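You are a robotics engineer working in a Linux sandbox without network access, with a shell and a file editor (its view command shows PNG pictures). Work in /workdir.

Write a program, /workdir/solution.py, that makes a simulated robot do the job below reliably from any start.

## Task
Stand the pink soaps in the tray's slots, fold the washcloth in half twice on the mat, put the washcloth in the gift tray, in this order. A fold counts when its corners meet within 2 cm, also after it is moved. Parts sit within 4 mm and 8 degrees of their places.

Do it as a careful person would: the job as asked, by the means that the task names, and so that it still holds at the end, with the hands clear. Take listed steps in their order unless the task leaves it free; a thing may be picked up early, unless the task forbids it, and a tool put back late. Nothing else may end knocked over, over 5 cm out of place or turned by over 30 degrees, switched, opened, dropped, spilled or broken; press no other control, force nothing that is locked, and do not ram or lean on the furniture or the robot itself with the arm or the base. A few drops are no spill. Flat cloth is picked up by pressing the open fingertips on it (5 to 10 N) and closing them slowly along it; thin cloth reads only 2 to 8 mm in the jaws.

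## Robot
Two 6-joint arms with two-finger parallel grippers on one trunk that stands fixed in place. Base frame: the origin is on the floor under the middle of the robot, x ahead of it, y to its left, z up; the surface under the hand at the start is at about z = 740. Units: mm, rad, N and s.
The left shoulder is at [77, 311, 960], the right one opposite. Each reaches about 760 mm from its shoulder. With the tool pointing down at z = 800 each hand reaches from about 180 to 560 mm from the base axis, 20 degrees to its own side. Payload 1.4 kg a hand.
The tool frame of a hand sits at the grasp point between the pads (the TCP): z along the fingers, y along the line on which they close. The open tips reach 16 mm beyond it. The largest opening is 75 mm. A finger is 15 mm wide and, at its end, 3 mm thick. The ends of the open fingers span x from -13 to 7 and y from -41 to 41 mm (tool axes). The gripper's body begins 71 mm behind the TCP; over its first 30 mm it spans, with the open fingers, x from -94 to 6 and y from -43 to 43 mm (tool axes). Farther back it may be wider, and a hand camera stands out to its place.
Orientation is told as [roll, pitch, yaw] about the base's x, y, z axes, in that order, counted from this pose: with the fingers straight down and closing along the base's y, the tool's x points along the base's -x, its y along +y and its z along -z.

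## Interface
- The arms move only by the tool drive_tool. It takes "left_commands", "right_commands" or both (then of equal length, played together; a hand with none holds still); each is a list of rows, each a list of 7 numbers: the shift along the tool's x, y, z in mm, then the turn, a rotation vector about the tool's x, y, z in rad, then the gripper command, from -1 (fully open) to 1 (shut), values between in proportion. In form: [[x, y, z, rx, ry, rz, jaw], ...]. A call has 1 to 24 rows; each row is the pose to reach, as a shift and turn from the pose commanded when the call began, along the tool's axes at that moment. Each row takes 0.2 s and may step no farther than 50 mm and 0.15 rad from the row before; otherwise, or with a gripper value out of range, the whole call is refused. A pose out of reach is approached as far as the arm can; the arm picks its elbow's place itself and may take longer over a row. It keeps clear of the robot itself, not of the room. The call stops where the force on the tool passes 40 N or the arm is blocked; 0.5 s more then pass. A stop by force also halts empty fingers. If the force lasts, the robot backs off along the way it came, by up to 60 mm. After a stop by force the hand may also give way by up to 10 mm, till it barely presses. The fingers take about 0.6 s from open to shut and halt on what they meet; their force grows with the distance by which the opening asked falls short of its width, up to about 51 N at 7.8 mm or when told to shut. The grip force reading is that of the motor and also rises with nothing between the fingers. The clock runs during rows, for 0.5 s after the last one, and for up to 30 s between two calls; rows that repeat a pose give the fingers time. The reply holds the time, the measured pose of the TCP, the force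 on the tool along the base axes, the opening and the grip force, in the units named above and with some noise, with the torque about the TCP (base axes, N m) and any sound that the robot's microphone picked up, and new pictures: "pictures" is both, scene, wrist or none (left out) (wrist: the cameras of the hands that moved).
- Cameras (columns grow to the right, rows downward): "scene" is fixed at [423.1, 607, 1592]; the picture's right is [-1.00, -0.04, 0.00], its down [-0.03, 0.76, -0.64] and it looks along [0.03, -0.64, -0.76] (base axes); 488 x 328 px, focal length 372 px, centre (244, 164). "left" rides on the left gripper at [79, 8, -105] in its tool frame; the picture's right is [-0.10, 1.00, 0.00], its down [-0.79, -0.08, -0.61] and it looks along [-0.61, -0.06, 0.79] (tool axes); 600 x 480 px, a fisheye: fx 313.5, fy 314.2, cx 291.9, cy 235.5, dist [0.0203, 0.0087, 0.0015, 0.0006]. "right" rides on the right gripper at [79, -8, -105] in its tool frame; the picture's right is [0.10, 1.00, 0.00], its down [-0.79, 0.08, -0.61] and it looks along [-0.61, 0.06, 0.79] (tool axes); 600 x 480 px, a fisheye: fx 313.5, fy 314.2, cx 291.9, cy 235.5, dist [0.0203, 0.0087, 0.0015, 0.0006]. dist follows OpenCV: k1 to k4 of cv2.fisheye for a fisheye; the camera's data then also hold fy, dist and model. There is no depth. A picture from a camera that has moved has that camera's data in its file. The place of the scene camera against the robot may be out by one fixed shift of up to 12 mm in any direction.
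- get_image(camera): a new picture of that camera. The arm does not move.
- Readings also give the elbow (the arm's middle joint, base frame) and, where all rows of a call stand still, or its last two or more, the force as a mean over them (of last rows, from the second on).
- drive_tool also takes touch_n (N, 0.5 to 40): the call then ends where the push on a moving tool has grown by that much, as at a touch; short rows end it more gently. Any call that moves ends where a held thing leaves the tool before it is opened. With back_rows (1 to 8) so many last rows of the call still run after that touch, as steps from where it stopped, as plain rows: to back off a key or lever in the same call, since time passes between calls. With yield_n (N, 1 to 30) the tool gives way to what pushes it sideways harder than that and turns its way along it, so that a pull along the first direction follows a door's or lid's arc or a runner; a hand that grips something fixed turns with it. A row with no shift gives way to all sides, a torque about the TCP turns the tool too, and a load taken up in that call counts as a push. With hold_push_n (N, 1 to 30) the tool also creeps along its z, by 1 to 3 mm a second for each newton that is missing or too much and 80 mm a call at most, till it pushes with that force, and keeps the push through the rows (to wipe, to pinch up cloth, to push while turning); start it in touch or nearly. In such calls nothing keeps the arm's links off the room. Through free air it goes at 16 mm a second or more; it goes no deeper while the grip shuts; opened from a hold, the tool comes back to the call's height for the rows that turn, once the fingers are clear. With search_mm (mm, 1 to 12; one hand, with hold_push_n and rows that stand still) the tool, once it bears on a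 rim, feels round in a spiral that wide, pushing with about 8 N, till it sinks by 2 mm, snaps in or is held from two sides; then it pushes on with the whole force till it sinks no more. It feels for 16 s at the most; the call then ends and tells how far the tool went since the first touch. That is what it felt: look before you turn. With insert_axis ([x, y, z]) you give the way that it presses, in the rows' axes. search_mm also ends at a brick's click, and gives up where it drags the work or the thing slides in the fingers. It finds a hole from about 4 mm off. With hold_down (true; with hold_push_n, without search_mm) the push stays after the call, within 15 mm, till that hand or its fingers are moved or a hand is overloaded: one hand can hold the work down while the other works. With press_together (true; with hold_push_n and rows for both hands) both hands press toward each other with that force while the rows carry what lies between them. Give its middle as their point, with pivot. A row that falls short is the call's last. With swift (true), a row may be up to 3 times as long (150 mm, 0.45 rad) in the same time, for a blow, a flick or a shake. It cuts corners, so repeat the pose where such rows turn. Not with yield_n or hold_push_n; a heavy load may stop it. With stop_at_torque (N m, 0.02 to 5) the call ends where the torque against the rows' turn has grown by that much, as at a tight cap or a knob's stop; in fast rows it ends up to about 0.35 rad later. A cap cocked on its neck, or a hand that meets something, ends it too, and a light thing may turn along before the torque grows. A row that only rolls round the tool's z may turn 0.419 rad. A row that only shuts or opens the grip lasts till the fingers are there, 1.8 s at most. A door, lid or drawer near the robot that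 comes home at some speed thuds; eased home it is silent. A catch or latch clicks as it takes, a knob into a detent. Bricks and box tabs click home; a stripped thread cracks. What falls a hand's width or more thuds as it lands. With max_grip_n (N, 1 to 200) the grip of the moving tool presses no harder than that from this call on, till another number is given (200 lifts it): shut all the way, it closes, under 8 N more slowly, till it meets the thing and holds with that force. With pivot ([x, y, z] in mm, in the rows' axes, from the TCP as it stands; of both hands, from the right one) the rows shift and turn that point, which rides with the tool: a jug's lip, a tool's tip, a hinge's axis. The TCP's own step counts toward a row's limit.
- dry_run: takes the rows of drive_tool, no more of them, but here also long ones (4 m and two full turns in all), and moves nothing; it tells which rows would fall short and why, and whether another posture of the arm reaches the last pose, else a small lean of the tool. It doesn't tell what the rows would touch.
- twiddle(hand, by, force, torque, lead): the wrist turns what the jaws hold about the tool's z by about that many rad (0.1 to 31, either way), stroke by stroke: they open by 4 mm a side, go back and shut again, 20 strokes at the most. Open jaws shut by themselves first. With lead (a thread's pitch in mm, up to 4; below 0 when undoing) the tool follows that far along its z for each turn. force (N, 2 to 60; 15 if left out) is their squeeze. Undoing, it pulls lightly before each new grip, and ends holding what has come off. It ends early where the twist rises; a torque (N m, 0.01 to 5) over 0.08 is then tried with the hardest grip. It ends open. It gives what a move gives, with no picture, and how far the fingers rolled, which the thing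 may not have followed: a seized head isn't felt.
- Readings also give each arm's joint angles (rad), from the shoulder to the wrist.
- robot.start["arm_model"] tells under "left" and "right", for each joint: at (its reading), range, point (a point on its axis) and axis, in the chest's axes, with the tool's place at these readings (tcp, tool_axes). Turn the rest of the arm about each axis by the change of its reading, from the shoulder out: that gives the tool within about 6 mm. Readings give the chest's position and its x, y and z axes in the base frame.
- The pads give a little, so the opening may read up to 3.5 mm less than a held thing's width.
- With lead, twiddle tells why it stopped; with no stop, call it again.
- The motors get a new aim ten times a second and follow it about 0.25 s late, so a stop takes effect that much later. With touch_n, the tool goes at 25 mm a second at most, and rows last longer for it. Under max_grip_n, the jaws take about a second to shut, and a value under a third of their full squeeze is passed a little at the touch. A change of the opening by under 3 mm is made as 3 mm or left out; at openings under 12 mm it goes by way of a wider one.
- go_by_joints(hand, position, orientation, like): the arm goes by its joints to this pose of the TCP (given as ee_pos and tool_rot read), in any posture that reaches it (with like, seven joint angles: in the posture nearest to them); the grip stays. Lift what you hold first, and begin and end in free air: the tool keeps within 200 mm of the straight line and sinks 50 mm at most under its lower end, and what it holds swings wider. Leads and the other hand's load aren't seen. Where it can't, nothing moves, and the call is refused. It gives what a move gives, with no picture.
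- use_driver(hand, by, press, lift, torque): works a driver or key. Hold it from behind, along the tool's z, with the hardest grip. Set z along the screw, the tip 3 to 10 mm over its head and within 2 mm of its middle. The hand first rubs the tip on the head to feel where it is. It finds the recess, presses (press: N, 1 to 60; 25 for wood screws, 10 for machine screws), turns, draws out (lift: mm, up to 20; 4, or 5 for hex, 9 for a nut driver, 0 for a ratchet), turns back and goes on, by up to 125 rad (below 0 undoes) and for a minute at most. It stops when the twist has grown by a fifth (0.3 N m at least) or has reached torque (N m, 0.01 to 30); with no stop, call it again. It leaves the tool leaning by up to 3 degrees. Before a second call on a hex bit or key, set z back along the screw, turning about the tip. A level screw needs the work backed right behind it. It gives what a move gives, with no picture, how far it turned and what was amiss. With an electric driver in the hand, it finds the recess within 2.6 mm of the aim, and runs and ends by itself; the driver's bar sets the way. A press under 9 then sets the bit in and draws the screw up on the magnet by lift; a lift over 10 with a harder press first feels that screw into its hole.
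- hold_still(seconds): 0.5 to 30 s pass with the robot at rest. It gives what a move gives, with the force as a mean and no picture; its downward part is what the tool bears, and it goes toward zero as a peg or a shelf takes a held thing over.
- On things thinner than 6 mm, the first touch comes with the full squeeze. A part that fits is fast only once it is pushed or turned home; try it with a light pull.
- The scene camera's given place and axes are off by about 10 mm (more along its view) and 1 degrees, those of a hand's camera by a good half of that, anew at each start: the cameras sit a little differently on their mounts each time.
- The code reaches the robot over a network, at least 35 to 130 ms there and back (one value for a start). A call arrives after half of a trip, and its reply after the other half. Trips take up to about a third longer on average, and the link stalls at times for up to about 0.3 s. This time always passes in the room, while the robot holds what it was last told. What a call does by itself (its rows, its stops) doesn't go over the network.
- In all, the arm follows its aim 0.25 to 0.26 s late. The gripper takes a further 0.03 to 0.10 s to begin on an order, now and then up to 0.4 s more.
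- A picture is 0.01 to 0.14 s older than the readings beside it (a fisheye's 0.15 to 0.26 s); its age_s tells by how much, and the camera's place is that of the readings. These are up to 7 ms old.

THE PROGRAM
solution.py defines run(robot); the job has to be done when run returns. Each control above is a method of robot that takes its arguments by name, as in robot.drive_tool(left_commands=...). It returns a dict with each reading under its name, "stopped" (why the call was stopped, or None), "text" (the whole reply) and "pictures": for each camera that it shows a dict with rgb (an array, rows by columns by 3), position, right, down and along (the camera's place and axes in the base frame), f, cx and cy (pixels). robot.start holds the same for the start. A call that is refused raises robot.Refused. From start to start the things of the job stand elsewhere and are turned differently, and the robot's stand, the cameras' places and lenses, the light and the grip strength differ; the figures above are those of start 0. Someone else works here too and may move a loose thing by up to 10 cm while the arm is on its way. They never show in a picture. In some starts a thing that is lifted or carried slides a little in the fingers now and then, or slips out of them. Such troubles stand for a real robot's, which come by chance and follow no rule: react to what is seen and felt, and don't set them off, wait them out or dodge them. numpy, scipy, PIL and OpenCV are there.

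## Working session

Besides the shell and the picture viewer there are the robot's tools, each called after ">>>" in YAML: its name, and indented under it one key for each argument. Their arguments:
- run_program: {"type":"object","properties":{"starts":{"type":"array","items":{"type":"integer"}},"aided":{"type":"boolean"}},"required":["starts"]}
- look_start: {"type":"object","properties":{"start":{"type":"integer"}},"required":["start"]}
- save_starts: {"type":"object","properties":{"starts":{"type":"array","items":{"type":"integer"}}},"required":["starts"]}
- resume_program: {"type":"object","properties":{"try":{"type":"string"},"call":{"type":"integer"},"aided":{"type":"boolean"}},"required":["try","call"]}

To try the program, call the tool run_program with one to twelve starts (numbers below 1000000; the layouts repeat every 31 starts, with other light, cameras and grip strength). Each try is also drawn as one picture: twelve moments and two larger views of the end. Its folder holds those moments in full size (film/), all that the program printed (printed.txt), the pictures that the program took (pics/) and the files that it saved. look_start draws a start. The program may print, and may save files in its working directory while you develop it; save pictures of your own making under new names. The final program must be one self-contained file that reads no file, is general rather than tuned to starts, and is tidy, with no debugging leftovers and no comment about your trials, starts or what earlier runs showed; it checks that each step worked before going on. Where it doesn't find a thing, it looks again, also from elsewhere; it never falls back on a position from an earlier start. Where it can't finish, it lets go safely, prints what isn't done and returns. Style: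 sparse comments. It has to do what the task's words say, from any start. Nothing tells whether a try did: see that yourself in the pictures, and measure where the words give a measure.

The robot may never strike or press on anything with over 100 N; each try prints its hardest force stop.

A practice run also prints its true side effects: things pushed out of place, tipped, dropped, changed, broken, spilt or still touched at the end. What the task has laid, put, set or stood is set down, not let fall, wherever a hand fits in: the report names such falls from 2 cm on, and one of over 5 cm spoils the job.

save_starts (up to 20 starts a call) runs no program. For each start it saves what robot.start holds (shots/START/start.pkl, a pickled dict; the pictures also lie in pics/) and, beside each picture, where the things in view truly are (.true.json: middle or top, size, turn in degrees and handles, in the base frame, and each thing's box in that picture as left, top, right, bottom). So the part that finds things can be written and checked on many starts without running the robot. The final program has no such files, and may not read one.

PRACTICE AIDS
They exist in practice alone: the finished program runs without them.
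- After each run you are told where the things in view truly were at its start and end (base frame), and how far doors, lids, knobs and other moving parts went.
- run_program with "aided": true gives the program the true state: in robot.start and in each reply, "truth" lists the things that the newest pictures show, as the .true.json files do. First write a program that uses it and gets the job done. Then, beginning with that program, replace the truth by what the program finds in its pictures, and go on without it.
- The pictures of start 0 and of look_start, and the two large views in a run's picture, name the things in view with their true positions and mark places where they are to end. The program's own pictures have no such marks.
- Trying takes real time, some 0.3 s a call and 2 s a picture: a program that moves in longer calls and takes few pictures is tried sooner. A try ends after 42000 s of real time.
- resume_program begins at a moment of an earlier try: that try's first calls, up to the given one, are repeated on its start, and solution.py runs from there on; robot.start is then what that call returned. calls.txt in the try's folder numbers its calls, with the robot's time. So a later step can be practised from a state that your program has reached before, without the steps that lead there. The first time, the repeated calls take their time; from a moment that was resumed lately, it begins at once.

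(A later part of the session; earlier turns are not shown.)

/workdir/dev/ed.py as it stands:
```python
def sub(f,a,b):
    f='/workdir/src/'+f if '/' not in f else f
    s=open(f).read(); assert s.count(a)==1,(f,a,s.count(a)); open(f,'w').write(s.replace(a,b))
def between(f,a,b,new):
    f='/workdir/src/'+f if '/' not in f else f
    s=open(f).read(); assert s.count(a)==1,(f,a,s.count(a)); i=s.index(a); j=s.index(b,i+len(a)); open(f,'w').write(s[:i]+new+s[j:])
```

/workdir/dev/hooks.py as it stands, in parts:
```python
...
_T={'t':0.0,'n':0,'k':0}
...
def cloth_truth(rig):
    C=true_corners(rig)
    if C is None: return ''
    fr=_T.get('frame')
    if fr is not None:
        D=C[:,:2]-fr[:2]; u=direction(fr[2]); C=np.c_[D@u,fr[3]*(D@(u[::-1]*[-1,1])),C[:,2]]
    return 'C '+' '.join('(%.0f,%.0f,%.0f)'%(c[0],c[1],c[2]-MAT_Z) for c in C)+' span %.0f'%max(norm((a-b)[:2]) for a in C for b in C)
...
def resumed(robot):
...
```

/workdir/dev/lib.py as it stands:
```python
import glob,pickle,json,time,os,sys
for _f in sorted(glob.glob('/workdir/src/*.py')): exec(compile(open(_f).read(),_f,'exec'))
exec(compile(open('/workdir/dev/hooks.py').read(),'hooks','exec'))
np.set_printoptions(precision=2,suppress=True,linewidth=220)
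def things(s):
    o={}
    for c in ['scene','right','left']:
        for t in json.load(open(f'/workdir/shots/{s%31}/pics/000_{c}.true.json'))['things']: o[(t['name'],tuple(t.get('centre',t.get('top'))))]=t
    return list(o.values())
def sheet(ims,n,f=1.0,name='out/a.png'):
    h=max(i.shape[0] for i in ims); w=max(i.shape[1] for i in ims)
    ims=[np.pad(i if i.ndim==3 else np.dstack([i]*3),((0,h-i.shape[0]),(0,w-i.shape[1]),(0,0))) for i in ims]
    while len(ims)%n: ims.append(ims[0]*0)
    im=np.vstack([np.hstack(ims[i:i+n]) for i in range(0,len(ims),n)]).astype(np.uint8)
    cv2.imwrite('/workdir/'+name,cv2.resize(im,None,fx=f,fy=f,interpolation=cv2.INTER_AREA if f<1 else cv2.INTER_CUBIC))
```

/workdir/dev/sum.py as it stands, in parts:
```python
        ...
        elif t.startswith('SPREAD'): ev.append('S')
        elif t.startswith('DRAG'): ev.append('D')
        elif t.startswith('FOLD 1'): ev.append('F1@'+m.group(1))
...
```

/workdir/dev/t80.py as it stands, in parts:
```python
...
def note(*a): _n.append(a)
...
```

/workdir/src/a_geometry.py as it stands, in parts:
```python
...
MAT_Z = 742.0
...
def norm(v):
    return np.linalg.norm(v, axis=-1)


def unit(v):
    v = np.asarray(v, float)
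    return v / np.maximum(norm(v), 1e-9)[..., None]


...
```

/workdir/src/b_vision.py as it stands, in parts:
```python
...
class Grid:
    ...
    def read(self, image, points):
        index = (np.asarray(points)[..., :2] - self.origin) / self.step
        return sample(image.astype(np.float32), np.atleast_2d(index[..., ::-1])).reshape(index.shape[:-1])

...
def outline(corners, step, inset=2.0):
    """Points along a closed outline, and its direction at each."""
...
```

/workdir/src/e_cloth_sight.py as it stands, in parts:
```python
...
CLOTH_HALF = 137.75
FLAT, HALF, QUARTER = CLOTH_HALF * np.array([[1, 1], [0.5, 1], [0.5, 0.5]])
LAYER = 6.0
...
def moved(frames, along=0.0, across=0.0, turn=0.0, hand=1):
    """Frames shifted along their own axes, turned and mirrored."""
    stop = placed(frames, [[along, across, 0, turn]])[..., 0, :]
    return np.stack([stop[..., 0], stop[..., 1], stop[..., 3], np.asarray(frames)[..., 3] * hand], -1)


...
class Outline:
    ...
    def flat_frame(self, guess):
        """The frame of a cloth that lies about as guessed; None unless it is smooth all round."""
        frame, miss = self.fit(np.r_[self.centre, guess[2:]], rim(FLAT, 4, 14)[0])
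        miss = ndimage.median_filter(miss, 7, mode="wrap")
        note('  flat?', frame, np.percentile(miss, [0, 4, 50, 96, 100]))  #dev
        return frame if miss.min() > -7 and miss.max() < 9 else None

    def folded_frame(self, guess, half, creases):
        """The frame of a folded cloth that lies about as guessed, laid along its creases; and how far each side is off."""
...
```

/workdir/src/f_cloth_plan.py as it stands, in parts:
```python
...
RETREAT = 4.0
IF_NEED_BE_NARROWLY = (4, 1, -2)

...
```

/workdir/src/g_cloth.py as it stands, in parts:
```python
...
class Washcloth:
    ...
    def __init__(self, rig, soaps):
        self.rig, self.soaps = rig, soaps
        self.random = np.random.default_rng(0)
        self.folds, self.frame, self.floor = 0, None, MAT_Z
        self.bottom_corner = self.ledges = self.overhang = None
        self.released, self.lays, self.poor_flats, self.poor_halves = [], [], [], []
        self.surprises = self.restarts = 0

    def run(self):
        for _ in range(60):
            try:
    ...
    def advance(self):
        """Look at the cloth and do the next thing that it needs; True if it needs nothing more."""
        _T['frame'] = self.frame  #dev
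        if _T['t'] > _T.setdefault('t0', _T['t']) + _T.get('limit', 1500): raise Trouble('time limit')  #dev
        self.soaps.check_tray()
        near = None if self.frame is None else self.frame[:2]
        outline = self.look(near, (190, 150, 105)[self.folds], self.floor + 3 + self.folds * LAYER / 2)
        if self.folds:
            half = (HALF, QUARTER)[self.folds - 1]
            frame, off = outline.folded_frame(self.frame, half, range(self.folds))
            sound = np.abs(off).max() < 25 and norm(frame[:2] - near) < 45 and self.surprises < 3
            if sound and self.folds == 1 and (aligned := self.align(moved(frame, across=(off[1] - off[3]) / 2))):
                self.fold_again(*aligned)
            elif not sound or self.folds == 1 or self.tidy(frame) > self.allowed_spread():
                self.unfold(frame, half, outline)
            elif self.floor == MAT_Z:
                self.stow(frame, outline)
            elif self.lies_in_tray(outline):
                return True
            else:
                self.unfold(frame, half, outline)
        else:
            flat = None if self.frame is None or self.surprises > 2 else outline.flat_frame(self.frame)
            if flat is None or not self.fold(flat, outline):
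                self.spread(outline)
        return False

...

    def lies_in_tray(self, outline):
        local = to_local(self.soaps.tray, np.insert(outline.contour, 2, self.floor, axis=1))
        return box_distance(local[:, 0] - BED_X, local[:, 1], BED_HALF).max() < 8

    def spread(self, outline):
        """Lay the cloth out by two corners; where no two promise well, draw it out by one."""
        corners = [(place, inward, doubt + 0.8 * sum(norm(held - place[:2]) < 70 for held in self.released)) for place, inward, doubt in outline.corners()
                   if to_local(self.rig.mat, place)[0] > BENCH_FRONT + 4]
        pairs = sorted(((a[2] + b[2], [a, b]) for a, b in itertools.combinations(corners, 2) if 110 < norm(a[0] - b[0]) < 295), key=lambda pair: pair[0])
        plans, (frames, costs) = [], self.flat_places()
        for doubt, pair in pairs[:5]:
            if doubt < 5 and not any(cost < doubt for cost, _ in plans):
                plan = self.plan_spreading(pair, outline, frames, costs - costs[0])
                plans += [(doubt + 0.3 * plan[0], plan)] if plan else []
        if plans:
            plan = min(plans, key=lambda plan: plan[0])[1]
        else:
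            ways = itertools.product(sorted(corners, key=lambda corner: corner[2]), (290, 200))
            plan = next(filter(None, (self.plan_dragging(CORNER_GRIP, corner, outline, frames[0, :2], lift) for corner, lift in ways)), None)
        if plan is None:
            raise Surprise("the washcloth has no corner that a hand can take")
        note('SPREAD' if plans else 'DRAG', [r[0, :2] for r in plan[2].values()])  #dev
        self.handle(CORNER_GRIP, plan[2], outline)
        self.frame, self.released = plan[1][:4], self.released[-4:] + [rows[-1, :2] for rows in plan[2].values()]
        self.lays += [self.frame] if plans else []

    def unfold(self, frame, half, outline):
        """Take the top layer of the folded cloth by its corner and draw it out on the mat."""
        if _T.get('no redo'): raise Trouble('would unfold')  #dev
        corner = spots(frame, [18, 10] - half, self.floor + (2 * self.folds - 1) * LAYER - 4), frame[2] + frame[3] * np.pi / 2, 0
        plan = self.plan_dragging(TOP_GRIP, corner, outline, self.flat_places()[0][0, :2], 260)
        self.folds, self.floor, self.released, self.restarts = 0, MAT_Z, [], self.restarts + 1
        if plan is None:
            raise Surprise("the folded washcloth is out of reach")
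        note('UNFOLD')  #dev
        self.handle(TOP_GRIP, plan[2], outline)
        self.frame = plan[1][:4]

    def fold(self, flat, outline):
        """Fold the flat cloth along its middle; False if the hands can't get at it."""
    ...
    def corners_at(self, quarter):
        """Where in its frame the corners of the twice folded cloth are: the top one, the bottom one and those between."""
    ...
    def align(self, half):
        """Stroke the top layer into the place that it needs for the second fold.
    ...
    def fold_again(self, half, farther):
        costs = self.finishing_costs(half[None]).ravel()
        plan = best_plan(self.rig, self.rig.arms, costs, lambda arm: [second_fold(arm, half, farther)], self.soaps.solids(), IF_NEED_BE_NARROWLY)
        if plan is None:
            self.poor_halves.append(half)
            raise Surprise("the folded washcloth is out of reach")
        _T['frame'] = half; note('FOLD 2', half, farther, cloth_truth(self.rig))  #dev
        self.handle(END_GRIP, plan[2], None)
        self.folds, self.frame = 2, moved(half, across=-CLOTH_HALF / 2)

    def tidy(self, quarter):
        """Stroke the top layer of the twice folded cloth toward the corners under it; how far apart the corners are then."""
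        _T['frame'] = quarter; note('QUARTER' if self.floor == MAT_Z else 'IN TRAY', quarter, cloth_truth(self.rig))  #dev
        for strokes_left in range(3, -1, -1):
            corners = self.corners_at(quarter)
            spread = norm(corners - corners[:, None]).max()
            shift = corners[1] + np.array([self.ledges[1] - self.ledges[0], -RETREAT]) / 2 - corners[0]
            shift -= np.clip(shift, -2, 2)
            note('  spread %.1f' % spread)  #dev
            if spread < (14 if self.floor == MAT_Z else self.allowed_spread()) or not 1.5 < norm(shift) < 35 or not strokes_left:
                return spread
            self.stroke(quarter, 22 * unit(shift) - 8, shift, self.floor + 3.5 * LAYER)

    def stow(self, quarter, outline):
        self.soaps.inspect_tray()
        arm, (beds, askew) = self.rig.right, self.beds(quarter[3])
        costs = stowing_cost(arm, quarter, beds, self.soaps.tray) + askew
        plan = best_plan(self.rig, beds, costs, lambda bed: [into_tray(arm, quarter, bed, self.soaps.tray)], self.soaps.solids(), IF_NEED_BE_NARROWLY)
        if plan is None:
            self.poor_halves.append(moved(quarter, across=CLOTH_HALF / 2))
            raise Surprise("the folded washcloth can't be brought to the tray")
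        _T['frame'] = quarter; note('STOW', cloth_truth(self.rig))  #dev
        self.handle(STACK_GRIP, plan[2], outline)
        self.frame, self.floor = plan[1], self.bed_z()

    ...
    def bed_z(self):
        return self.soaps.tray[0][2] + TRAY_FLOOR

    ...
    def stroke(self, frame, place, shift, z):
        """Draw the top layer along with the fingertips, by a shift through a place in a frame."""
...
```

```bash
cd /workdir && python3 dev/sum.py 082 080 079 && grep -n "look\|SPREAD\|DRAG\|UNFOLD\|shut" runs/082_start39/log.txt | sed -n 1,200p | cut -c1-220 | tail -60; cat dev/t52.py
```

```text
082_32 <the tray is no longer where it was> soaps@237/451s Sx5 F1@373 ~x7 F2 Q23 (23.5) ~ (15.6) stow15@601 T19 (19.5) ~ (20.2) ~ (12.3) ~ (17.7) UNFOLD@663 <the washcloth is no longer where it wa> D Sx3 D Sx3 D S F1@912 ~ F2 Q14 (17.1) ~ (15.6) stow14@1023 T27 (26.0) ~ (26.0) ~ <a corner of the washcloth can't be mad> T27 (25.9) ~ (26.0) ~ (25.5) ~ <a corner of the washcloth can't be mad> T27 (26.7) ~ (26.5) ~ (26.8) ~ (28.0) UNFOLD@1179 D Sx2 F1@1283 ~x3 F2 Q9 (10.7) stow9@1416 T19 (23.0) ~ (20.5) ~ <a corner of the washcloth can't be mad> T12 (17.3) DONE 12 z[8, 14, 31, 42]
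082_39 ! <a soap slipped out of the fingers> soaps@184/371s Sx2 JAMMED 3. Dx2 Sx5 F1@431 ! ~x5 F2 Q9 (13.9) stow9@585 T15 (14.6) ~ (14.4) ~ (14.3) ~ (14.9) UNFOLD@646 <the washcloth is no longer where it wa> Dx2 Sx11 F1@986 ~x2 F2 Q17 (19.3) ~ (17.8) ~ (18.3) UNFOLD@1110 D Sx3 ! TROUBLE time limit
082_50 <a soap is no longer where it was> !x2 <a soap is no longer where it was> soaps@261/545s Sx2 F1@322 ! ~x3 F2 Q16 (15.7) ~ (15.0) stow14@468 T26 (27.3) ~ (25.2) ~ (14.3) ~ (9.2) UNFOLD@530 <the washcloth is no longer where it wa> D Sx2 F1@614 ! ~x4 F2 Q17 (20.3) ~ (15.5) stow14@782 T12 (11.6) DONE 12 z[7, 11, 18, 30]
080_42 soaps@159/317s Sx2 D S D Sx4 D Sx2 D Sx3 Dx2 Sx42 TROUBLE the washcloth could not be folded neatly
080_86 ! <a soap slipped out of the fingers> soaps@214/425s Sx3 F1@298 !x2 ~x3 F2 Q18 (18.5) ~ (13.3) stow15@433 T15 (13.6) DONE 15 z[8, 11, 22, 31]
080_93 soaps@195/362s S F1@233 ! ~x7 UNFOLD@400 Sx3 F1@497 ~x2 F2 Q21 (23.8) ~ (17.6) ~ (22.9) ~ (18.4) UNFOLD@629 Sx2 F1@706 ~x7 F2 Q19 (18.9) ~ (21.6) ~ (18.9) UNFOLD@922 Sx3 F1@1033 ! ~x7 UNFOLD@1202 S <the fingers missed the washcloth> S <the fingers missed the washcloth> Sx3 F1@1340 ~ F2 Q17 (16.1) ~ (13.1) stow12@1448 T13 (14.0) DONE 13 z[8, 13, 29, 37]
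080_99 soaps@188/365s Sx2 F1@250 ! ~x2 F2 Q14 (15.7) ~ (16.4) ~ (21.1) UNFOLD@382 Sx3 F1@480 !x2 ~x3 F2 Q17 (16.8) ~ (19.0) ~ (15.5) stow16@627 T13 (13.1) DONE 13 z[7, 13, 25, 29]
079_55 ! <a soap slipped out of the fingers> soaps@223/444s Sx2 F1@282 !x2 ~x5 F2 Q26 (24.3) ~ (21.5) ~ (19.0) UNFOLD@493 !x2 Sx2 Dx2 Sx2 F1@665 ~x4 F2 Q23 (21.2) ~ (16.3) ~ (15.4) stow16@863 T12 (11.8) DONE 12 z[8, 14, 19, 34]
079_62 soaps@200/363s Sx4 F1@313 ~x5 F2 Q23 (19.3) ~ (17.8) ~ (14.7) stow20@532 T20 (15.3) DONE 20 z[8, 11, 17, 28]
079_64 soaps@185/344s S F1@220 !x2 ~ F2 Q23 (20.2) ~ (20.6) ~ (19.1) ~ (18.4) UNFOLD@338 ! Sx2 F1@412 ~x2 F2 Q21 (21.0) ~ (14.0) stow12@545 T13 (11.1) DONE 13 z[8, 8, 17, 25]
079_71 soaps@201/372s S F1@239 ! ~x3 F2 Q15 (12.3) stow15@388 T12 (8.9) DONE 12 z[9, 17, 22, 33]
079_73 ! <a soap is no longer where it was> ! <a soap slipped out of the fingers> soaps@288/599s Sx4 F1@398 ! <a corner of the washcloth can't be mad> ~ <a corner of the washcloth can't be mad> ~ F2 Q19 (17.9) ~ (14.5) ~ (12.9) <the folded washcloth can't be brought > Q16 (13.0) <the folded washcloth can't be brought > Q16 (12.8) <the folded washcloth can't be brought > UNFOLD@616 !x2 S <the washcloth is no longer where it wa> Sx6 F1@802 ! ~ F2 Q17 (16.8) ~ (14.7) <the folded washcloth can't be brought > Q16 (14.9) <the folded washcloth can't be brought > Q16 (15.4) <the folded washcloth can't be brought > UNFOLD@964 Sx2 Dx3 Sx2 F1@1156 ! ~x2 F2 Q21 (21.9) ~ (13.9) <the folded washcloth can't be brought > Q13 (10.2) <the folded washcloth can't be brought > Q13 (9.9) <the folded washcloth can't be brought > UNFOLD@1341 Sx6 ! F1@1518 ~x4 F2 Q26 (27.3) ~ (15.2) <the folded washcloth can't be brought > Q14 (17.4) <the folded washcloth can't be brought > Q14 (16.7) ~ <a corner of the washcloth can't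 be mad> UNFOLD@1757 D S F1@1837 ~ F2 Q17 (15.6) ~ (13.4) <the folded washcloth can't be brought > Q14 (12.6) <the folded washcloth can't be brought > Q14 (13.7) <the folded washcloth can't be brought > UNFOLD@1999 !x2 Sx2 TROUBLE the washcloth could not be folded neatly
079_77 DRAW TRAY <the tray is no longer where it was> DRAW TRAYx6 soaps@288/623s Sx3 D S D S F1@466 ~x2 F2 Q17 (53.1) ~ (14.0) stow15@602 T17 (14.6) DONE 17 z[10, 20, 24, 35]
286:[646 1242s] UNFOLD
289:[657 1262s] look [ 294.69 -536.25] 18459 True [0.55 0.65 0.66 0.94] C (-62,-90,14) (-69,-89,30) (-71,-78,32) (-65,-88,9) span 15
292:[657 1262s] DRAG [array([ 271.38, -593.35])]
295:[664 1287s] shut (9.0, array([0.86, 1.84])) C (-62,-90,14) (-69,-89,28) (-71,-77,32) (-65,-88,8) span 16
298:[679 1312s] look [ 494.64 -310.89] 22660 True [0.43 1.46 1.66 1.71] C (-7,-16,10) (-5,8,23) (5,-7,27) (-9,-35,6) span 43
301:[679 1312s] DRAG [array([ 555.36, -265.92])]
304:[687 1342s] shut (4.6, array([2.24, 2.14])) C (-7,-11,10) (-3,18,24) (7,8,27) (-9,-35,6) span 53
307:[702 1370s] look [ 436.42 -249.63] 29104 True [0.96 1.7  2.76 4.38] C (-108,7,3) (84,6,2) (97,22,3) (-123,36,3) span 220
310:[702 1370s] SPREAD [array([ 334.15, -151.32]), array([ 531.95, -268.28])]
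314:[712 1390s] shut (4.2, array([ 0.35, -0.86])) (4.8, array([-3.42,  0.49])) C (-108,7,3) (84,6,2) (97,22,3) (-122,37,3) span 220
317:[728 1425s] look [ 490.86 -210.32] 38834 True [0.83 0.98 0.98 1.23] C (7,-135,3) (-4,140,6) (46,139,18) (-1,-128,4) span 277
321:[728 1425s] SPREAD [array([468.13, -88.53]), array([ 594.  , -279.49])]
326:[740 1454s] shut (4.4, array([ -0.57, -11.49])) (4.2, array([-1.54,  1.42])) C (8,-135,3) (-5,138,6) (43,137,20) (3,-130,6) span 274
329:[756 1490s] look [ 491.82 -210.37] 39262 True [0.54 0.7  0.91 2.02] C (-3,-129,3) (5,147,6) (21,140,17) (7,-134,7) span 281
333:[756 1490s] SPREAD [array([ 397.54, -126.44]), array([ 512.8 , -330.71])]
336:[764 1518s] shut (4.0, array([2.03, 1.41])) (6.2, array([-1.95,  3.11])) C (22,-110,12) (28,122,13) (30,124,22) (27,-117,11) span 241
339:[780 1552s] look [ 376.2  -280.91] 38656 True [0.63 0.71 0.79 1.07] C (129,-128,10) (142,129,9) (136,134,22) (133,-135,13) span 269
342:[780 1552s] SPREAD [array([ 351.16, -158.4 ]), array([ 472.73, -354.02])]
345:[789 1580s] shut (4.2, array([-3.87, -2.93])) (6.0, array([-2.97,  0.13])) C (129,-128,10) (141,130,9) (135,134,21) (132,-136,13) span 270
348:[805 1613s] look [ 496.22 -209.83] 38540 True [0.68 0.86 1.14 1.3 ] C (11,-139,4) (6,138,5) (16,139,20) (8,-135,9) span 278
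351:[805 1613s] SPREAD [array([ 403.02, -134.66]), array([ 520.42, -329.11])]
354:[813 1634s] shut (5.4, array([2.79, 0.27])) (4.8, array([-0.43,  4.65])) C (34,-113,7) (30,112,11) (38,122,26) (31,-110,13) span 235
357:[829 1667s] look [ 378.26 -285.57] 38992 True [0.77 0.96 1.29 1.65] C (133,-141,8) (138,124,10) (132,135,21) (140,-133,11) span 276
360:[829 1667s] SPREAD [array([ 359.44, -165.67]), array([ 472.13, -366.15])]
363:[838 1688s] shut (4.2, array([-4.33, -4.63])) (4.4, array([-3.61,  0.21])) C (133,-141,8) (138,124,10) (131,135,20) (140,-133,10) span 276
366:[854 1722s] look [ 496.   -209.12] 38287 True [0.38 0.69 1.43 1.77] C (13,-139,3) (8,138,6) (18,145,19) (4,-130,8) span 284
369:[854 1722s] SPREAD [array([ 405.49, -126.45]), array([ 517.7 , -328.42])]
372:[862 1746s] shut (4.0, array([0.37, 0.15])) (4.8, array([-0.15,  3.67])) C (36,-117,6) (33,117,10) (40,129,24) (28,-107,11) span 245
375:[879 1784s] look [ 373.3  -284.67] 39385 True [0.8  1.08 1.25 2.09] C (126,-142,10) (140,122,5) (137,140,19) (139,-128,6) span 282
378:[879 1784s] SPREAD [array([ 353.73, -164.74]), array([ 468.59, -364.84])]
381:[888 1804s] shut (4.2, array([-4.95, -5.99])) (4.4, array([-2.97,  0.13])) C (126,-142,9) (140,122,5) (137,140,18) (139,-128,6) span 282
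384:[904 1836s] look [ 502.71 -207.6 ] 38600 True [0.72 0.94 2.1  2.37] C (25,-143,3) (13,133,3) (21,146,18) (8,-127,3) span 288
390:[904 1836s] SPREAD [array([ 412.61, -124.12]), array([ 521.9 , -325.06])]
393:[912 1864s] shut (6.0, array([1.91, 1.21])) (4.6, array([0.94, 3.67])) C (43,-128,11) (41,118,4) (51,136,33) (35,-109,9) span 264
396:[927 1895s] look [ 369.47 -284.11] 40600 True [0.73 0.95 1.27 3.34] C (127,-141,10) (148,128,3) (143,143,20) (143,-121,3) span 285
399:[927 1895s] SPREAD [array([ 345.08, -160.84]), array([ 472.71, -360.92])]
402:[936 1918s] shut (5.2, array([-4.2 , -3.95])) (4.2, array([-2.07,  1.  ])) C (126,-142,10) (148,128,3) (143,145,19) (142,-122,3) span 287
405:[953 1953s] look [ 357.32 -282.26] 40707 False [0.75 0.85 0.92 2.6  3.32] C (24,-156,8) (4,113,13) (22,137,2) (32,-132,13) span 293
406:[961 1965s] look [ 358.72 -282.69] 40551 True [0.8  0.94 0.99 2.45 3.39] C (24,-156,8) (4,113,13) (22,137,2) (32,-132,13) span 293
409:[961 1965s] SPREAD [array([ 319.42, -173.18]), array([ 470.78, -345.92])]
412:[969 1998s] shut (4.4, array([-4.58, -1.76])) (2.8, array([-3.99,  1.22])) C (46,-134,23) (29,108,31) (22,137,3) (22,-135,9) span 272
415:[984 2029s] look [ 494.97 -303.67] 76620 True [0.39 0.65 0.72 0.96] C (144,-134,1) (135,140,4) (-138,137,3) (-126,-140,3) span 391
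431:[1008 2076s] shut (7.6, array([ 0.67, -0.84])) (6.8, array([-12.98,  -3.67])) C (113,-141,1) (127,136,5) (-118,144,4) (-131,-134,3) span 373
434:[1023 2100s] look [ 418.26 -287.05] 38268 True [0.55 0.74 0.78 1.58] C (-74,137,6) (-70,-140,3) (-60,-143,11) (-61,133,9) span 280
455:[1066 2158s] shut (7.8, array([3.15, 6.38])) C (-39,127,3) (-73,-137,3) (-68,-149,9) (-46,122,12) span 277
458:[1080 2178s] look [ 397.29 -209.09] 19534 True [0.56 0.67 0.81 1.62] C (-70,-75,23) (-73,-68,3) (-68,-80,8) (-70,-85,22) span 17
476:[1110 2214s] UNFOLD
479:[1117 2227s] shut (8.8, array([-7.94, -3.39])) C (-59,-40,8) (-60,-57,3) (-55,-61,7) (-64,-50,13) span 21
482:[1132 2257s] look [ 413.19 -192.65] 23514 True [2.5  2.87 3.24 3.78] C (201,-25,1) (2,26,2) (10,-28,3) (202,-38,0) span 210
485:[1132 2257s] DRAG [array([ 470.88, -281.94])]
488:[1139 2269s] shut (4.6, array([-1.2 ,  2.75])) C (201,-25,1) (2,26,2) (10,-28,3) (202,-38,0) span 210
491:[1154 2296s] look [ 445.23 -282.77] 36871 True [0.57 0.77 0.97 2.55] C (-116,-15,4) (147,54,3) (147,80,3) (-114,-8,6) span 279
497:[1154 2296s] SPREAD [array([ 361.7 , -198.27]), array([ 330.75, -287.96])]
500:[1163 2324s] shut (6.4, array([ 4.04, -1.83])) (4.6, array([2.5 , 2.61])) C (-84,-14,3) (147,54,3) (147,80,3) (-87,-3,13) span 249
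503:[1179 2357s] look [ 419.63 -184.78] 38139 True [0.79 1.07 1.18 1.19] C (124,116,3) (-124,125,1) (-141,142,1) (125,119,8) span 266
508:[1179 2357s] SPREAD [array([478.99, -85.93]), array([ 353.27, -283.16])]
511:[1187 2384s] shut (3.4, array([ -5.48, -11.67])) (6.8, array([-2.41,  3.06])) C (123,115,3) (-117,117,1) (-114,107,5) (125,117,8) span 242
514:[1203 2417s] look [ 488.11 -249.17] 42450 True [1.19 1.28 2.35 2.37] C (6,-78,12) (-93,32,3) (168,91,6) (22,-87,7) span 267
519:[1203 2417s] SPREAD [array([ 512.6 , -100.64]), array([ 371.3 , -263.93])]
522:[1212 2444s] shut (6.8, array([ -2.68, -11.5 ])) (4.8, array([-0.28, -1.38])) C (6,-78,12) (-65,18,5) (155,75,12) (22,-87,8) span 228
# one view per look, with corner candidates and true corners; args: RUN first last
exec(open('/workdir/dev/lib.py').read())
ims=[]
for f in sorted(glob.glob('/workdir/runs/%s/k*_cloth.pkl'%sys.argv[1]))[int(sys.argv[2]):int(sys.argv[3])]:
    src,near,z,t,mat,tray=pickle.load(open(f,'rb')); views=[View(*s) for s in src]; o=Outline(views,near,z)
    pts=o.grid.points(z); v=max(views,key=lambda v:v.look_up(v.open,pts)[o.mask].mean()-0.0005*norm(v.pose[0][:2]-o.centre))
    im=np.ascontiguousarray(v.look_up(bgr(v),pts)[::-1,::-1]); px=lambda p:tuple(map(int,np.array(o.grid.shape)[::-1]-((p[:2]-o.grid.origin)/o.grid.step)[::-1]))
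    for p,h,d in o.corners(): cv2.circle(im,px(p),5,(0,0,255),1); cv2.putText(im,'%.1f'%d,(px(p)[0]+6,px(p)[1]),0,0.5,(0,0,255),1)
    if t:
        off=at_height(mat[0]-min(_MATS,key=lambda p:norm(p-at_height(mat[0],0))),0)
        for i,c in enumerate(np.array(t[0]['own_corners'])+off): cv2.circle(im,px(c),2,(255,0,0),-1); cv2.putText(im,str(i),(px(c)[0]-14,px(c)[1]+14),0,0.5,(255,0,0),1)
    c=px(o.centre); im=np.pad(im,((200,200),(200,200),(0,0)))[c[1]+40:c[1]+360,c[0]+40:c[0]+360].copy(); cv2.putText(im,f.split('/')[-1][:4],(2,14),0,0.5,(0,0,0),1); ims.append(im)
sheet(ims,5,1.0)
```

```bash
cd /workdir && mkdir -p old/src_0425 && cp src/*.py old/src_0425/ && cat > /tmp/ed1.py <<'EOF'
exec(open('dev/ed.py').read())
f='src/g_cloth.py'
sub(f,"""        self.surprises = self.restarts = 0

    def run(self):
        for _ in range(60):""","""        self.surprises = self.strokes_left = self.area_before = 0

    def run(self):
        for _ in range(120):""")
between(f,"        if self.folds:\n            half = (HALF, QUARTER)","    def lies_in_tray(self, outline):",'''        if not self.folds:
            flat = None if self.frame is None or self.surprises > 2 else outline.flat_frame(self.frame)
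            if outline.area < min(0.62 * 4 * FLAT.prod(), 1.1 * self.area_before):
                self.part_layers(outline)
            elif flat is None or not self.fold(flat, outline):
                self.spread(outline)
            return False
        half = (HALF, QUARTER)[self.folds - 1]
        frame, off = outline.folded_frame(self.frame, half, range(self.folds))
        sound = np.abs(off).max() < 25 and norm(frame[:2] - near) < 45 and self.surprises < 3
        if sound and self.folds == 1 and (aligned := self.align(moved(frame, across=(off[1] - off[3]) / 2))):
            self.fold_again(*aligned)
            return False
        spread, shift = self.misfit(frame) if sound and self.folds == 2 else (np.inf, None)
        if shift is not None:
            self.strokes_left -= 1
            self.stroke(frame, 22 * unit(shift) - 8, shift, self.floor + 3.5 * LAYER)
        elif spread < ALLOWED_SPREAD and self.floor == MAT_Z:
            self.stow(frame, outline)
        elif spread < ALLOWED_SPREAD and self.lies_in_tray(outline):
            return True
        else:
            self.unfold(frame, half, outline)
        return False

''')
sub(f,"""        self.lays += [self.frame] if plans else []
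""",'''        if plans:
            self.lays, self.area_before = self.lays + [self.frame], outline.area

    def part_layers(self, outline):
        """Stroke across a cloth that stays doubled, so that the corners of its layers come apart."""
        _, sides, angle = cv2.minAreaRect(outline.contour.astype(np.float32))
        across = np.radians(angle) + np.pi / 2 * (sides[0] > sides[1]) + np.pi * self.random.integers(2)
        self.area_before = 0
        note('PART')  #dev
        self.stroke(np.r_[outline.centre, across, 1], np.zeros(2), np.array([50.0, 0.0]), MAT_Z + 2 * LAYER)
''')
sub(f,"self.folds, self.floor, self.released, self.restarts = 0, MAT_Z, [], self.restarts + 1","self.folds, self.floor, self.released, self.area_before = 0, MAT_Z, [], 0")
sub(f,"self.folds, self.frame = 2, moved(half, across=-CLOTH_HALF / 2)","self.folds, self.frame, self.strokes_left = 2, moved(half, across=-CLOTH_HALF / 2), 3")
sub(f,"self.frame, self.floor = plan[1], self.bed_z()","self.frame, self.floor, self.strokes_left = plan[1], self.bed_z(), 3")
between(f,"    def tidy(self, quarter):","    def stow(self, quarter, outline):",'''    def misfit(self, quarter):
        """How far apart the corners of the twice folded cloth are, and the shift of its top layer that would help, if any."""
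        _T['frame'] = quarter; note('QUARTER' if self.floor == MAT_Z else 'IN TRAY', quarter, cloth_truth(self.rig))  #dev
        corners = self.corners_at(quarter)
        spread = norm(corners - corners[:, None]).max()
        shift = corners[1] + np.array([self.ledges[1] - self.ledges[0], -RETREAT]) / 2 - corners[0]
        shift -= np.clip(shift, -2, 2)
        note('  spread %.1f' % spread, shift)  #dev
        if self.floor == MAT_Z:
            helps = spread > ALLOWED_SPREAD - 4
        else:
            helps = ALLOWED_SPREAD <= spread < ALLOWED_SPREAD + norm(shift) + 2
        return spread, shift if helps and self.strokes_left and 1.5 < norm(shift) < 35 else None

''')
sub('src/f_cloth_plan.py',"IF_NEED_BE_NARROWLY = (4, 1, -2)","ALLOWED_SPREAD = 18.0\nIF_NEED_BE_NARROWLY = (4, 1, -2)")
EOF
cat dev/ed.py; python3 /tmp/ed1.py && python3 dev/build.py dev && sed -n 1,62p src/g_cloth.py; cat exp/e42.py; grep -n "FOLD 1\|HALF\|look" runs/079_start64/log.txt | head; sed -i "s/elif t.startswith('DRAG'): ev.append('D')/elif t.startswith('DRAG'): ev.append('D')\n        elif t.startswith('PART'): ev.append('p')/" dev/sum.py
```

```text
def sub(f,a,b):
    f='/workdir/src/'+f if '/' not in f else f
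    s=open(f).read(); assert s.count(a)==1,(f,a,s.count(a)); open(f,'w').write(s.replace(a,b))
def between(f,a,b,new):
    f='/workdir/src/'+f if '/' not in f else f
    s=open(f).read(); assert s.count(a)==1,(f,a,s.count(a)); i=s.index(a); j=s.index(b,i+len(a)); open(f,'w').write(s[:i]+new+s[j:])
# ---------------------------------------------------------------- the cloth

class Washcloth:
    """Spreads the washcloth, folds it twice and lays it in the tray."""

    def __init__(self, rig, soaps):
        self.rig, self.soaps = rig, soaps
        self.random = np.random.default_rng(0)
        self.folds, self.frame, self.floor = 0, None, MAT_Z
        self.bottom_corner = self.ledges = self.overhang = None
        self.released, self.lays, self.poor_flats, self.poor_halves = [], [], [], []
        self.surprises = self.strokes_left = self.area_before = 0

    def run(self):
        for _ in range(120):
            try:
                if self.advance():
                    return
                self.surprises = 0
            except Surprise as surprise:
                note('SURPRISE', surprise)  #dev
                self.surprises += 1
                self.rig.draw_back()
                if self.surprises > 7:
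                    raise Trouble(str(surprise))
        raise Trouble("the washcloth could not be folded neatly")

    def advance(self):
        """Look at the cloth and do the next thing that it needs; True if it needs nothing more."""
        _T['frame'] = self.frame  #dev
        if _T['t'] > _T.setdefault('t0', _T['t']) + _T.get('limit', 1500): raise Trouble('time limit')  #dev
        self.soaps.check_tray()
        near = None if self.frame is None else self.frame[:2]
        outline = self.look(near, (190, 150, 105)[self.folds], self.floor + 3 + self.folds * LAYER / 2)
        if not self.folds:
            flat = None if self.frame is None or self.surprises > 2 else outline.flat_frame(self.frame)
            if outline.area < min(0.62 * 4 * FLAT.prod(), 1.1 * self.area_before):
                self.part_layers(outline)
            elif flat is None or not self.fold(flat, outline):
                self.spread(outline)
            return False
        half = (HALF, QUARTER)[self.folds - 1]
        frame, off = outline.folded_frame(self.frame, half, range(self.folds))
        sound = np.abs(off).max() < 25 and norm(frame[:2] - near) < 45 and self.surprises < 3
        if sound and self.folds == 1 and (aligned := self.align(moved(frame, across=(off[1] - off[3]) / 2))):
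            self.fold_again(*aligned)
            return False
        spread, shift = self.misfit(frame) if sound and self.folds == 2 else (np.inf, None)
        if shift is not None:
            self.strokes_left -= 1
            self.stroke(frame, 22 * unit(shift) - 8, shift, self.floor + 3.5 * LAYER)
        elif spread < ALLOWED_SPREAD and self.floor == MAT_Z:
            self.stow(frame, outline)
        elif spread < ALLOWED_SPREAD and self.lies_in_tray(outline):
            return True
        else:
            self.unfold(frame, half, outline)
        return False

    def lies_in_tray(self, outline):
        local = to_local(self.soaps.tray, np.insert(outline.contour, 2, self.floor, axis=1))
        return box_distance(local[:, 0] - BED_X, local[:, 1], BED_HALF).max() < 8
def run(robot):
    rig,w=resumed(robot)
    try:
        w.run(); note('CLOTH DONE',cloth_truth(rig))
    except Trouble as t: note('TROUBLE',t)
105:[194 354s] look [378.83  -5.08] 29568 True [0.82 0.91 2.18 3.26 4.03] C (408,-22,3) (483,-106,3) (275,-17,3) (400,115,4) span 236
113:[218 403s] look [455.27 -13.32] 77789 True [0.5  0.56 0.79 0.85] C (-127,115,9) (-116,-160,6) (157,-152,7) (150,119,3) span 390
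117:[220 403s] FOLD 1 -1.00 C (-136,137,9) (-135,-138,6) (139,-140,7) (141,131,3) span 390
128:[247 462s] look [452.96  13.93] 39190 True [0.46 0.78 1.1  2.97] C (-60,-144,14) (-77,133,10) (-72,144,3) (-76,-133,4) span 288
130:[248 462s] HALF [451.21  13.08  -0.03  -1.  ] C (-51,-141,14) (-59,136,10) (-54,147,3) (-66,-130,4) span 288
146:[298 550s] look [451.41  77.1 ] 20787 True [0.65 0.78 1.01 1.12] C (-64,-84,13) (-69,-66,16) (-63,-61,26) (-68,-74,3) span 23
178:[362 640s] look [448.69 118.3 ] 23800 True [0.84 1.71 2.1  3.65 4.37] C (113,14,1) (136,4,1) (202,19,1) (-40,29,3) span 242
187:[386 688s] look [491.83  18.4 ] 39078 True [0.95 1.13 1.84 3.16] C (-68,25,18) (78,74,27) (91,139,24) (148,-98,5) span 249
198:[410 743s] look [436.13  18.63] 76345 True [0.66 0.79 0.82 1.22] C (-139,-95,17) (-90,175,1) (177,124,4) (130,-136,3) span 385
202:[412 743s] FOLD 1 -1.00 C (-131,-136,17) (-129,140,1) (143,134,4) (141,-131,3) span 385
```

```bash
cd /workdir && sed -n 230,248p runs/079_start64/calls.txt | cut -c1-150; cat > exp/e44.py <<'EOF'
def run(robot):
    rig,w=resumed(robot)
    _T['limit']=900
    fold=w.fold
    def refold(flat,outline):
        ok=fold(flat,outline)
        if ok: w.folds=0; w.area_before=39000; w.frame=None
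        return ok
    w.fold=refold; w.area_before=39000
    try: w.run()
    except Trouble as t: note('TROUBLE',t)
EOF
python3 dev/build.py exp/e44.py
```

```text
230 432.2 s drive_tool
231 432.2 s get_image
232 433.1 s drive_tool
233 436.5 s drive_tool
234 439.7 s drive_tool
235 439.7 s get_image
236 441.7 s drive_tool
237 443.1 s drive_tool
238 443.1 s get_image
239 447.8 s drive_tool
240 450.5 s drive_tool
241 450.6 s get_image
242 454.4 s drive_tool
243 458.0 s drive_tool
244 458.1 s get_image
245 461.9 s drive_tool
246 462.0 s get_image
247 462.3 s get_image
248 462.5 s get_image
```

>>> resume_program:
  try: "079_start64"
  call: 239
  aided: true

```text
start 64: the program ran to its end; ended at 1496 s after 519 calls; force stops 0; side effects: none; picture: runs/083_start64/film.png
truly, at the start (base frame, mm): gift tray middle [484.0, -312.0, 756.0], turned -12.0 degrees; guest soap middle [293.0, 177.0, 767.0], turned -174.0 degrees; guest soap middle [415.0, 162.0, 767.0], turned -81.0 degrees; guest soap middle [294.0, 249.0, 767.0], turned -110.0 degrees; guest soap middle [509.0, 208.0, 767.0], turned 149.0 degrees; washcloth middle [391.0, -27.0, 760.0], its own corners [[404.0, -25.0, 745.0], [479.0, -109.0, 745.0], [271.0, -20.0, 745.0], [396.0, 112.0, 746.0]], 40% lying open; mat top [438.0, -40.0, 742.0], turned -90.0 degrees; gift tray top [451.0, -305.0, 746.0], turned -12.0 degrees; banded soap bar middle [398.0, 270.0, 755.0], turned -4.0 degrees; brown mailer right inner wall middle [397.0, 363.0, 741.0], turned to -0.0 degrees (shut 90.0, open 0.0); brown mailer right wall top middle [397.0, 393.0, 741.0], turned to -0.0 degrees (shut 90.0, open 0.0); brown mailer right front ear middle [319.0, 433.0, 741.0], turned to -0.0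 degrees (shut 90.0, open 0.0); brown mailer right outer wall middle [397.0, 424.0, 741.0], turned to -0.0 degrees (shut 90.0, open 0.0); brown mailer right back ear middle [475.0, 433.0, 741.0], turned to 0.0 degrees (shut 90.0, open 0.0)
truly, at the end (base frame, mm): gift tray middle [484.0, -312.0, 756.0], turned -12.0 degrees; guest soap middle [560.0, -404.0, 772.0], turned 168.0 degrees; guest soap middle [581.0, -306.0, 773.0], turned 168.0 degrees; guest soap middle [590.0, -259.0, 774.0], turned 168.0 degrees; guest soap middle [570.0, -355.0, 773.0], turned -11.0 degrees; washcloth middle [446.0, 9.0, 749.0], its own corners [[389.0, 148.0, 743.0], [386.0, -125.0, 748.0], [383.0, -132.0, 754.0], [383.0, 146.0, 749.0]], 50% lying open; mat top [438.0, -40.0, 742.0], turned -90.0 degrees; gift tray top [451.0, -305.0, 746.0], turned -12.0 degrees; banded soap bar middle [398.0, 270.0, 755.0], turned -4.0 degrees; brown mailer right inner wall middle [397.0, 363.0, 741.0], turned to -0.0 degrees (shut 90.0, open 0.0); brown mailer right wall top middle [397.0, 393.0, 741.0], turned to -0.0 degrees (shut 90.0, open 0.0); brown mailer right back ear middle [475.0, 433.0, 741.0], turned to 0.0 degrees (shut 90.0, open 0.0); brown mailer right lid wing middle [554.0, 443.0, 741.0], turned to 0.0 degrees (shut 90.0, open 0.0); brown mailer right outer wall middle [397.0, 424.0, 741.0], turned to -0.0 degrees (shut 90.0, open 0.0); brown mailer right front ear middle [319.0, 433.0, 741.0], turned to -0.0 degrees (shut 90.0, open 0.0)
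truly, parts that move: brown mailer right inner wall turns from 90 (shut) to 0 (open) degrees: -0 at the start, -0 to -0 on the way, -0 at the end; brown mailer right wall top turns from 90 (shut) to 0 (open) degrees: -0 at the start, -0 to -0 on the way, -0 at the end; brown mailer right front ear turns from 90 (shut) to 0 (open) degrees: -0 at the start, -0 to -0 on the way, -0 at the end; brown mailer right outer wall turns from 90 (shut) to 0 (open) degrees: -0 at the start, -0 to -0 on the way, -0 at the end; brown mailer right back ear turns from 90 (shut) to 0 (open) degrees: 0 at the start, 0 to 0 on the way, 0 at the end; brown mailer front wall turns from 90 (shut) to 0 (open) degrees: 0 at the start, 0 to 0 on the way, 0 at the end; brown mailer right lid wing turns from 90 (shut) to 0 (open) degrees: 0 at the start, 0 to 0 on the way, 0 at the end; brown mailer back wall turns from 90 (shut) to 0 (open) degrees: -0 at the start, -0 to -0 on the way, -0 at the end
```

```bash
cd /workdir && python3 dev/sum.py 083 && grep -n "look\|SPREAD\|DRAG\|PART\|stroked\|FOLD" runs/083_start64/log.txt | cut -c1-230
```

```text
083_64 p ~ Sx2 F1@148 p ~ ! S p ~ Sx4 F1@356 ! p ~ Sx3 F1@491 ! TROUBLE time limit
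12:[74 576s] look [454.31  12.04] 39765 True [0.51 0.69 0.83 2.72 3.23] C (404,155,14) (388,-122,10) (393,-133,3) (388,144,4) span 288
13:[74 576s] PART
17:[85 598s] stroked [0. 0.] [59.  0.] short [1.49 0.32] z 7.85 [ 4.1 -1.8  0.3] C (396,154,15) (380,-120,8) (393,-133,3) (388,144,4) span 287
19:[98 623s] look [437.69  10.43] 35832 True [0.6  0.92 1.91 3.28 3.69] C (397,154,14) (377,-118,6) (393,-133,3) (388,144,4) span 287
21:[98 623s] SPREAD [array([487.48, 121.04]), array([482.28, -99.83])]
27:[122 668s] look [508.17  -2.31] 43446 True [0.64 0.7  0.98 1.05] C (-8,138,8) (-6,-138,4) (27,-147,3) (12,127,3) span 287
30:[122 668s] SPREAD [array([457.02, 116.76]), array([ 458.1 , -111.72])]
36:[146 721s] look [453.47  16.15] 77103 True [0.45 0.59 0.61 0.71] C (159,140,10) (132,-128,16) (-140,-113,3) (-110,163,1) span 392
40:[148 721s] FOLD 1 -1.00 C (137,137,10) (131,-132,16) (-141,-139,3) (-133,139,1) span 392
54:[185 793s] look [459.34  12.7 ] 39168 True [0.31 0.47 0.95 0.97] C (399,152,2) (394,-124,3) (395,-130,9) (392,147,8) span 282
55:[185 793s] PART
59:[196 817s] stroked [0. 0.] [59.  0.] short [ 5.11 -1.58] z 6.02 [-5.   1.2  5.8] C (399,150,2) (394,-122,3) (394,-104,11) (399,126,10) span 272
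62:[210 840s] look [470.9   13.42] 38967 True [0.37 0.47 0.54 0.68] C (399,149,2) (394,-122,3) (397,-96,11) (404,118,11) span 271
64:[210 840s] SPREAD [array([422.71, 126.  ]), array([421.06, -99.91])]
70:[235 896s] look [525.48   8.14] 38989 True [0.63 0.92 0.95 1.46] C (142,135,27) (139,-126,22) (148,-135,3) (154,128,7) span 270
72:[235 896s] PART
76:[245 914s] stroked [0. 0.] [59.  0.] short [1.53 2.83] z 8.17 [-13.8   3.2   6.7] C (150,137,24) (142,-130,19) (149,-135,3) (156,129,4) span 272
78:[256 936s] look [545.64   5.66] 32731 True [0.62 0.74 0.98 1.29] C (152,136,24) (143,-130,19) (149,-135,3) (156,129,4) span 271
81:[256 936s] SPREAD [array([494.68, 102.2 ]), array([492.42, -98.8 ])]
87:[281 993s] look [509.19  -1.26] 40225 True [0.47 0.69 0.94 0.98] C (13,135,2) (24,-138,3) (-1,-139,6) (4,137,9) span 276
90:[281 993s] SPREAD [array([468.59, 116.99]), array([ 462.43, -112.14])]
96:[304 1042s] look [497.94   8.11] 49423 True [0.59 0.8  0.95 0.99] C (128,119,26) (-94,-11,6) (135,-131,3) (158,141,4) span 294
99:[304 1042s] SPREAD [array([480.79, 135.41]), array([380.75, -15.77])]
105:[328 1097s] look [535.56  20.86] 48292 True [0.76 0.9  1.02 1.35] C (38,94,3) (136,-133,9) (-108,-5,3) (1,153,5) span 316
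110:[328 1097s] SPREAD [array([501.05, 128.78]), array([406.6 ,   5.36])]
116:[354 1163s] look [435.81   1.11] 77590 True [0.03 0.75 0.9  0.95] C (-105,173,6) (-138,-101,5) (135,-129,6) (168,141,5) span 390
120:[356 1163s] FOLD 1 -1.00 C (-132,142,6) (-139,-134,5) (136,-135,6) (143,137,5) span 390
137:[395 1238s] look [452.67  12.79] 40501 True [0.61 0.79 0.9  1.3 ] C (402,155,13) (384,-121,10) (389,-133,3) (381,144,3) span 288
138:[395 1238s] PART
142:[405 1258s] stroked [0. 0.] [59.  0.] short [ 0.91 -0.06] z 7.37 [ 5.  -1.8  0.9] C (388,153,12) (383,-122,9) (389,-133,3) (381,144,3) span 286
144:[417 1276s] look [435.35   9.59] 35134 True [0.81 0.82 1.48 2.42] C (387,153,13) (381,-120,9) (389,-133,3) (381,144,3) span 286
146:[417 1276s] SPREAD [array([406.05, 130.26]), array([ 406.42, -105.66])]
152:[441 1339s] look [545.13  16.36] 39735 True [0.71 0.81 0.92 1.04] C (187,146,1) (160,-126,5) (131,-126,21) (169,134,16) span 278
155:[441 1339s] SPREAD [array([513.05, 139.13]), array([485.76, -91.  ])]
161:[465 1388s] look [518.42   3.92] 44654 True [0.66 0.85 0.9  1.06] C (5,144,4) (-1,-133,4) (35,-137,3) (46,133,3) span 283
164:[465 1388s] SPREAD [array([469.09, 120.31]), array([ 465.83, -107.39])]
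170:[489 1439s] look [454.31  12.87] 77107 True [0.36 0.58 0.79 0.81] C (157,138,8) (141,-129,12) (-132,-122,3) (-116,155,1) span 389
174:[491 1439s] FOLD 1 -1.00 C (138,134,8) (135,-134,12) (-138,-140,3) (-135,138,1) span 389
```

```bash
cd /workdir && python3 dev/build.py dev
```

```text
(no output)
```

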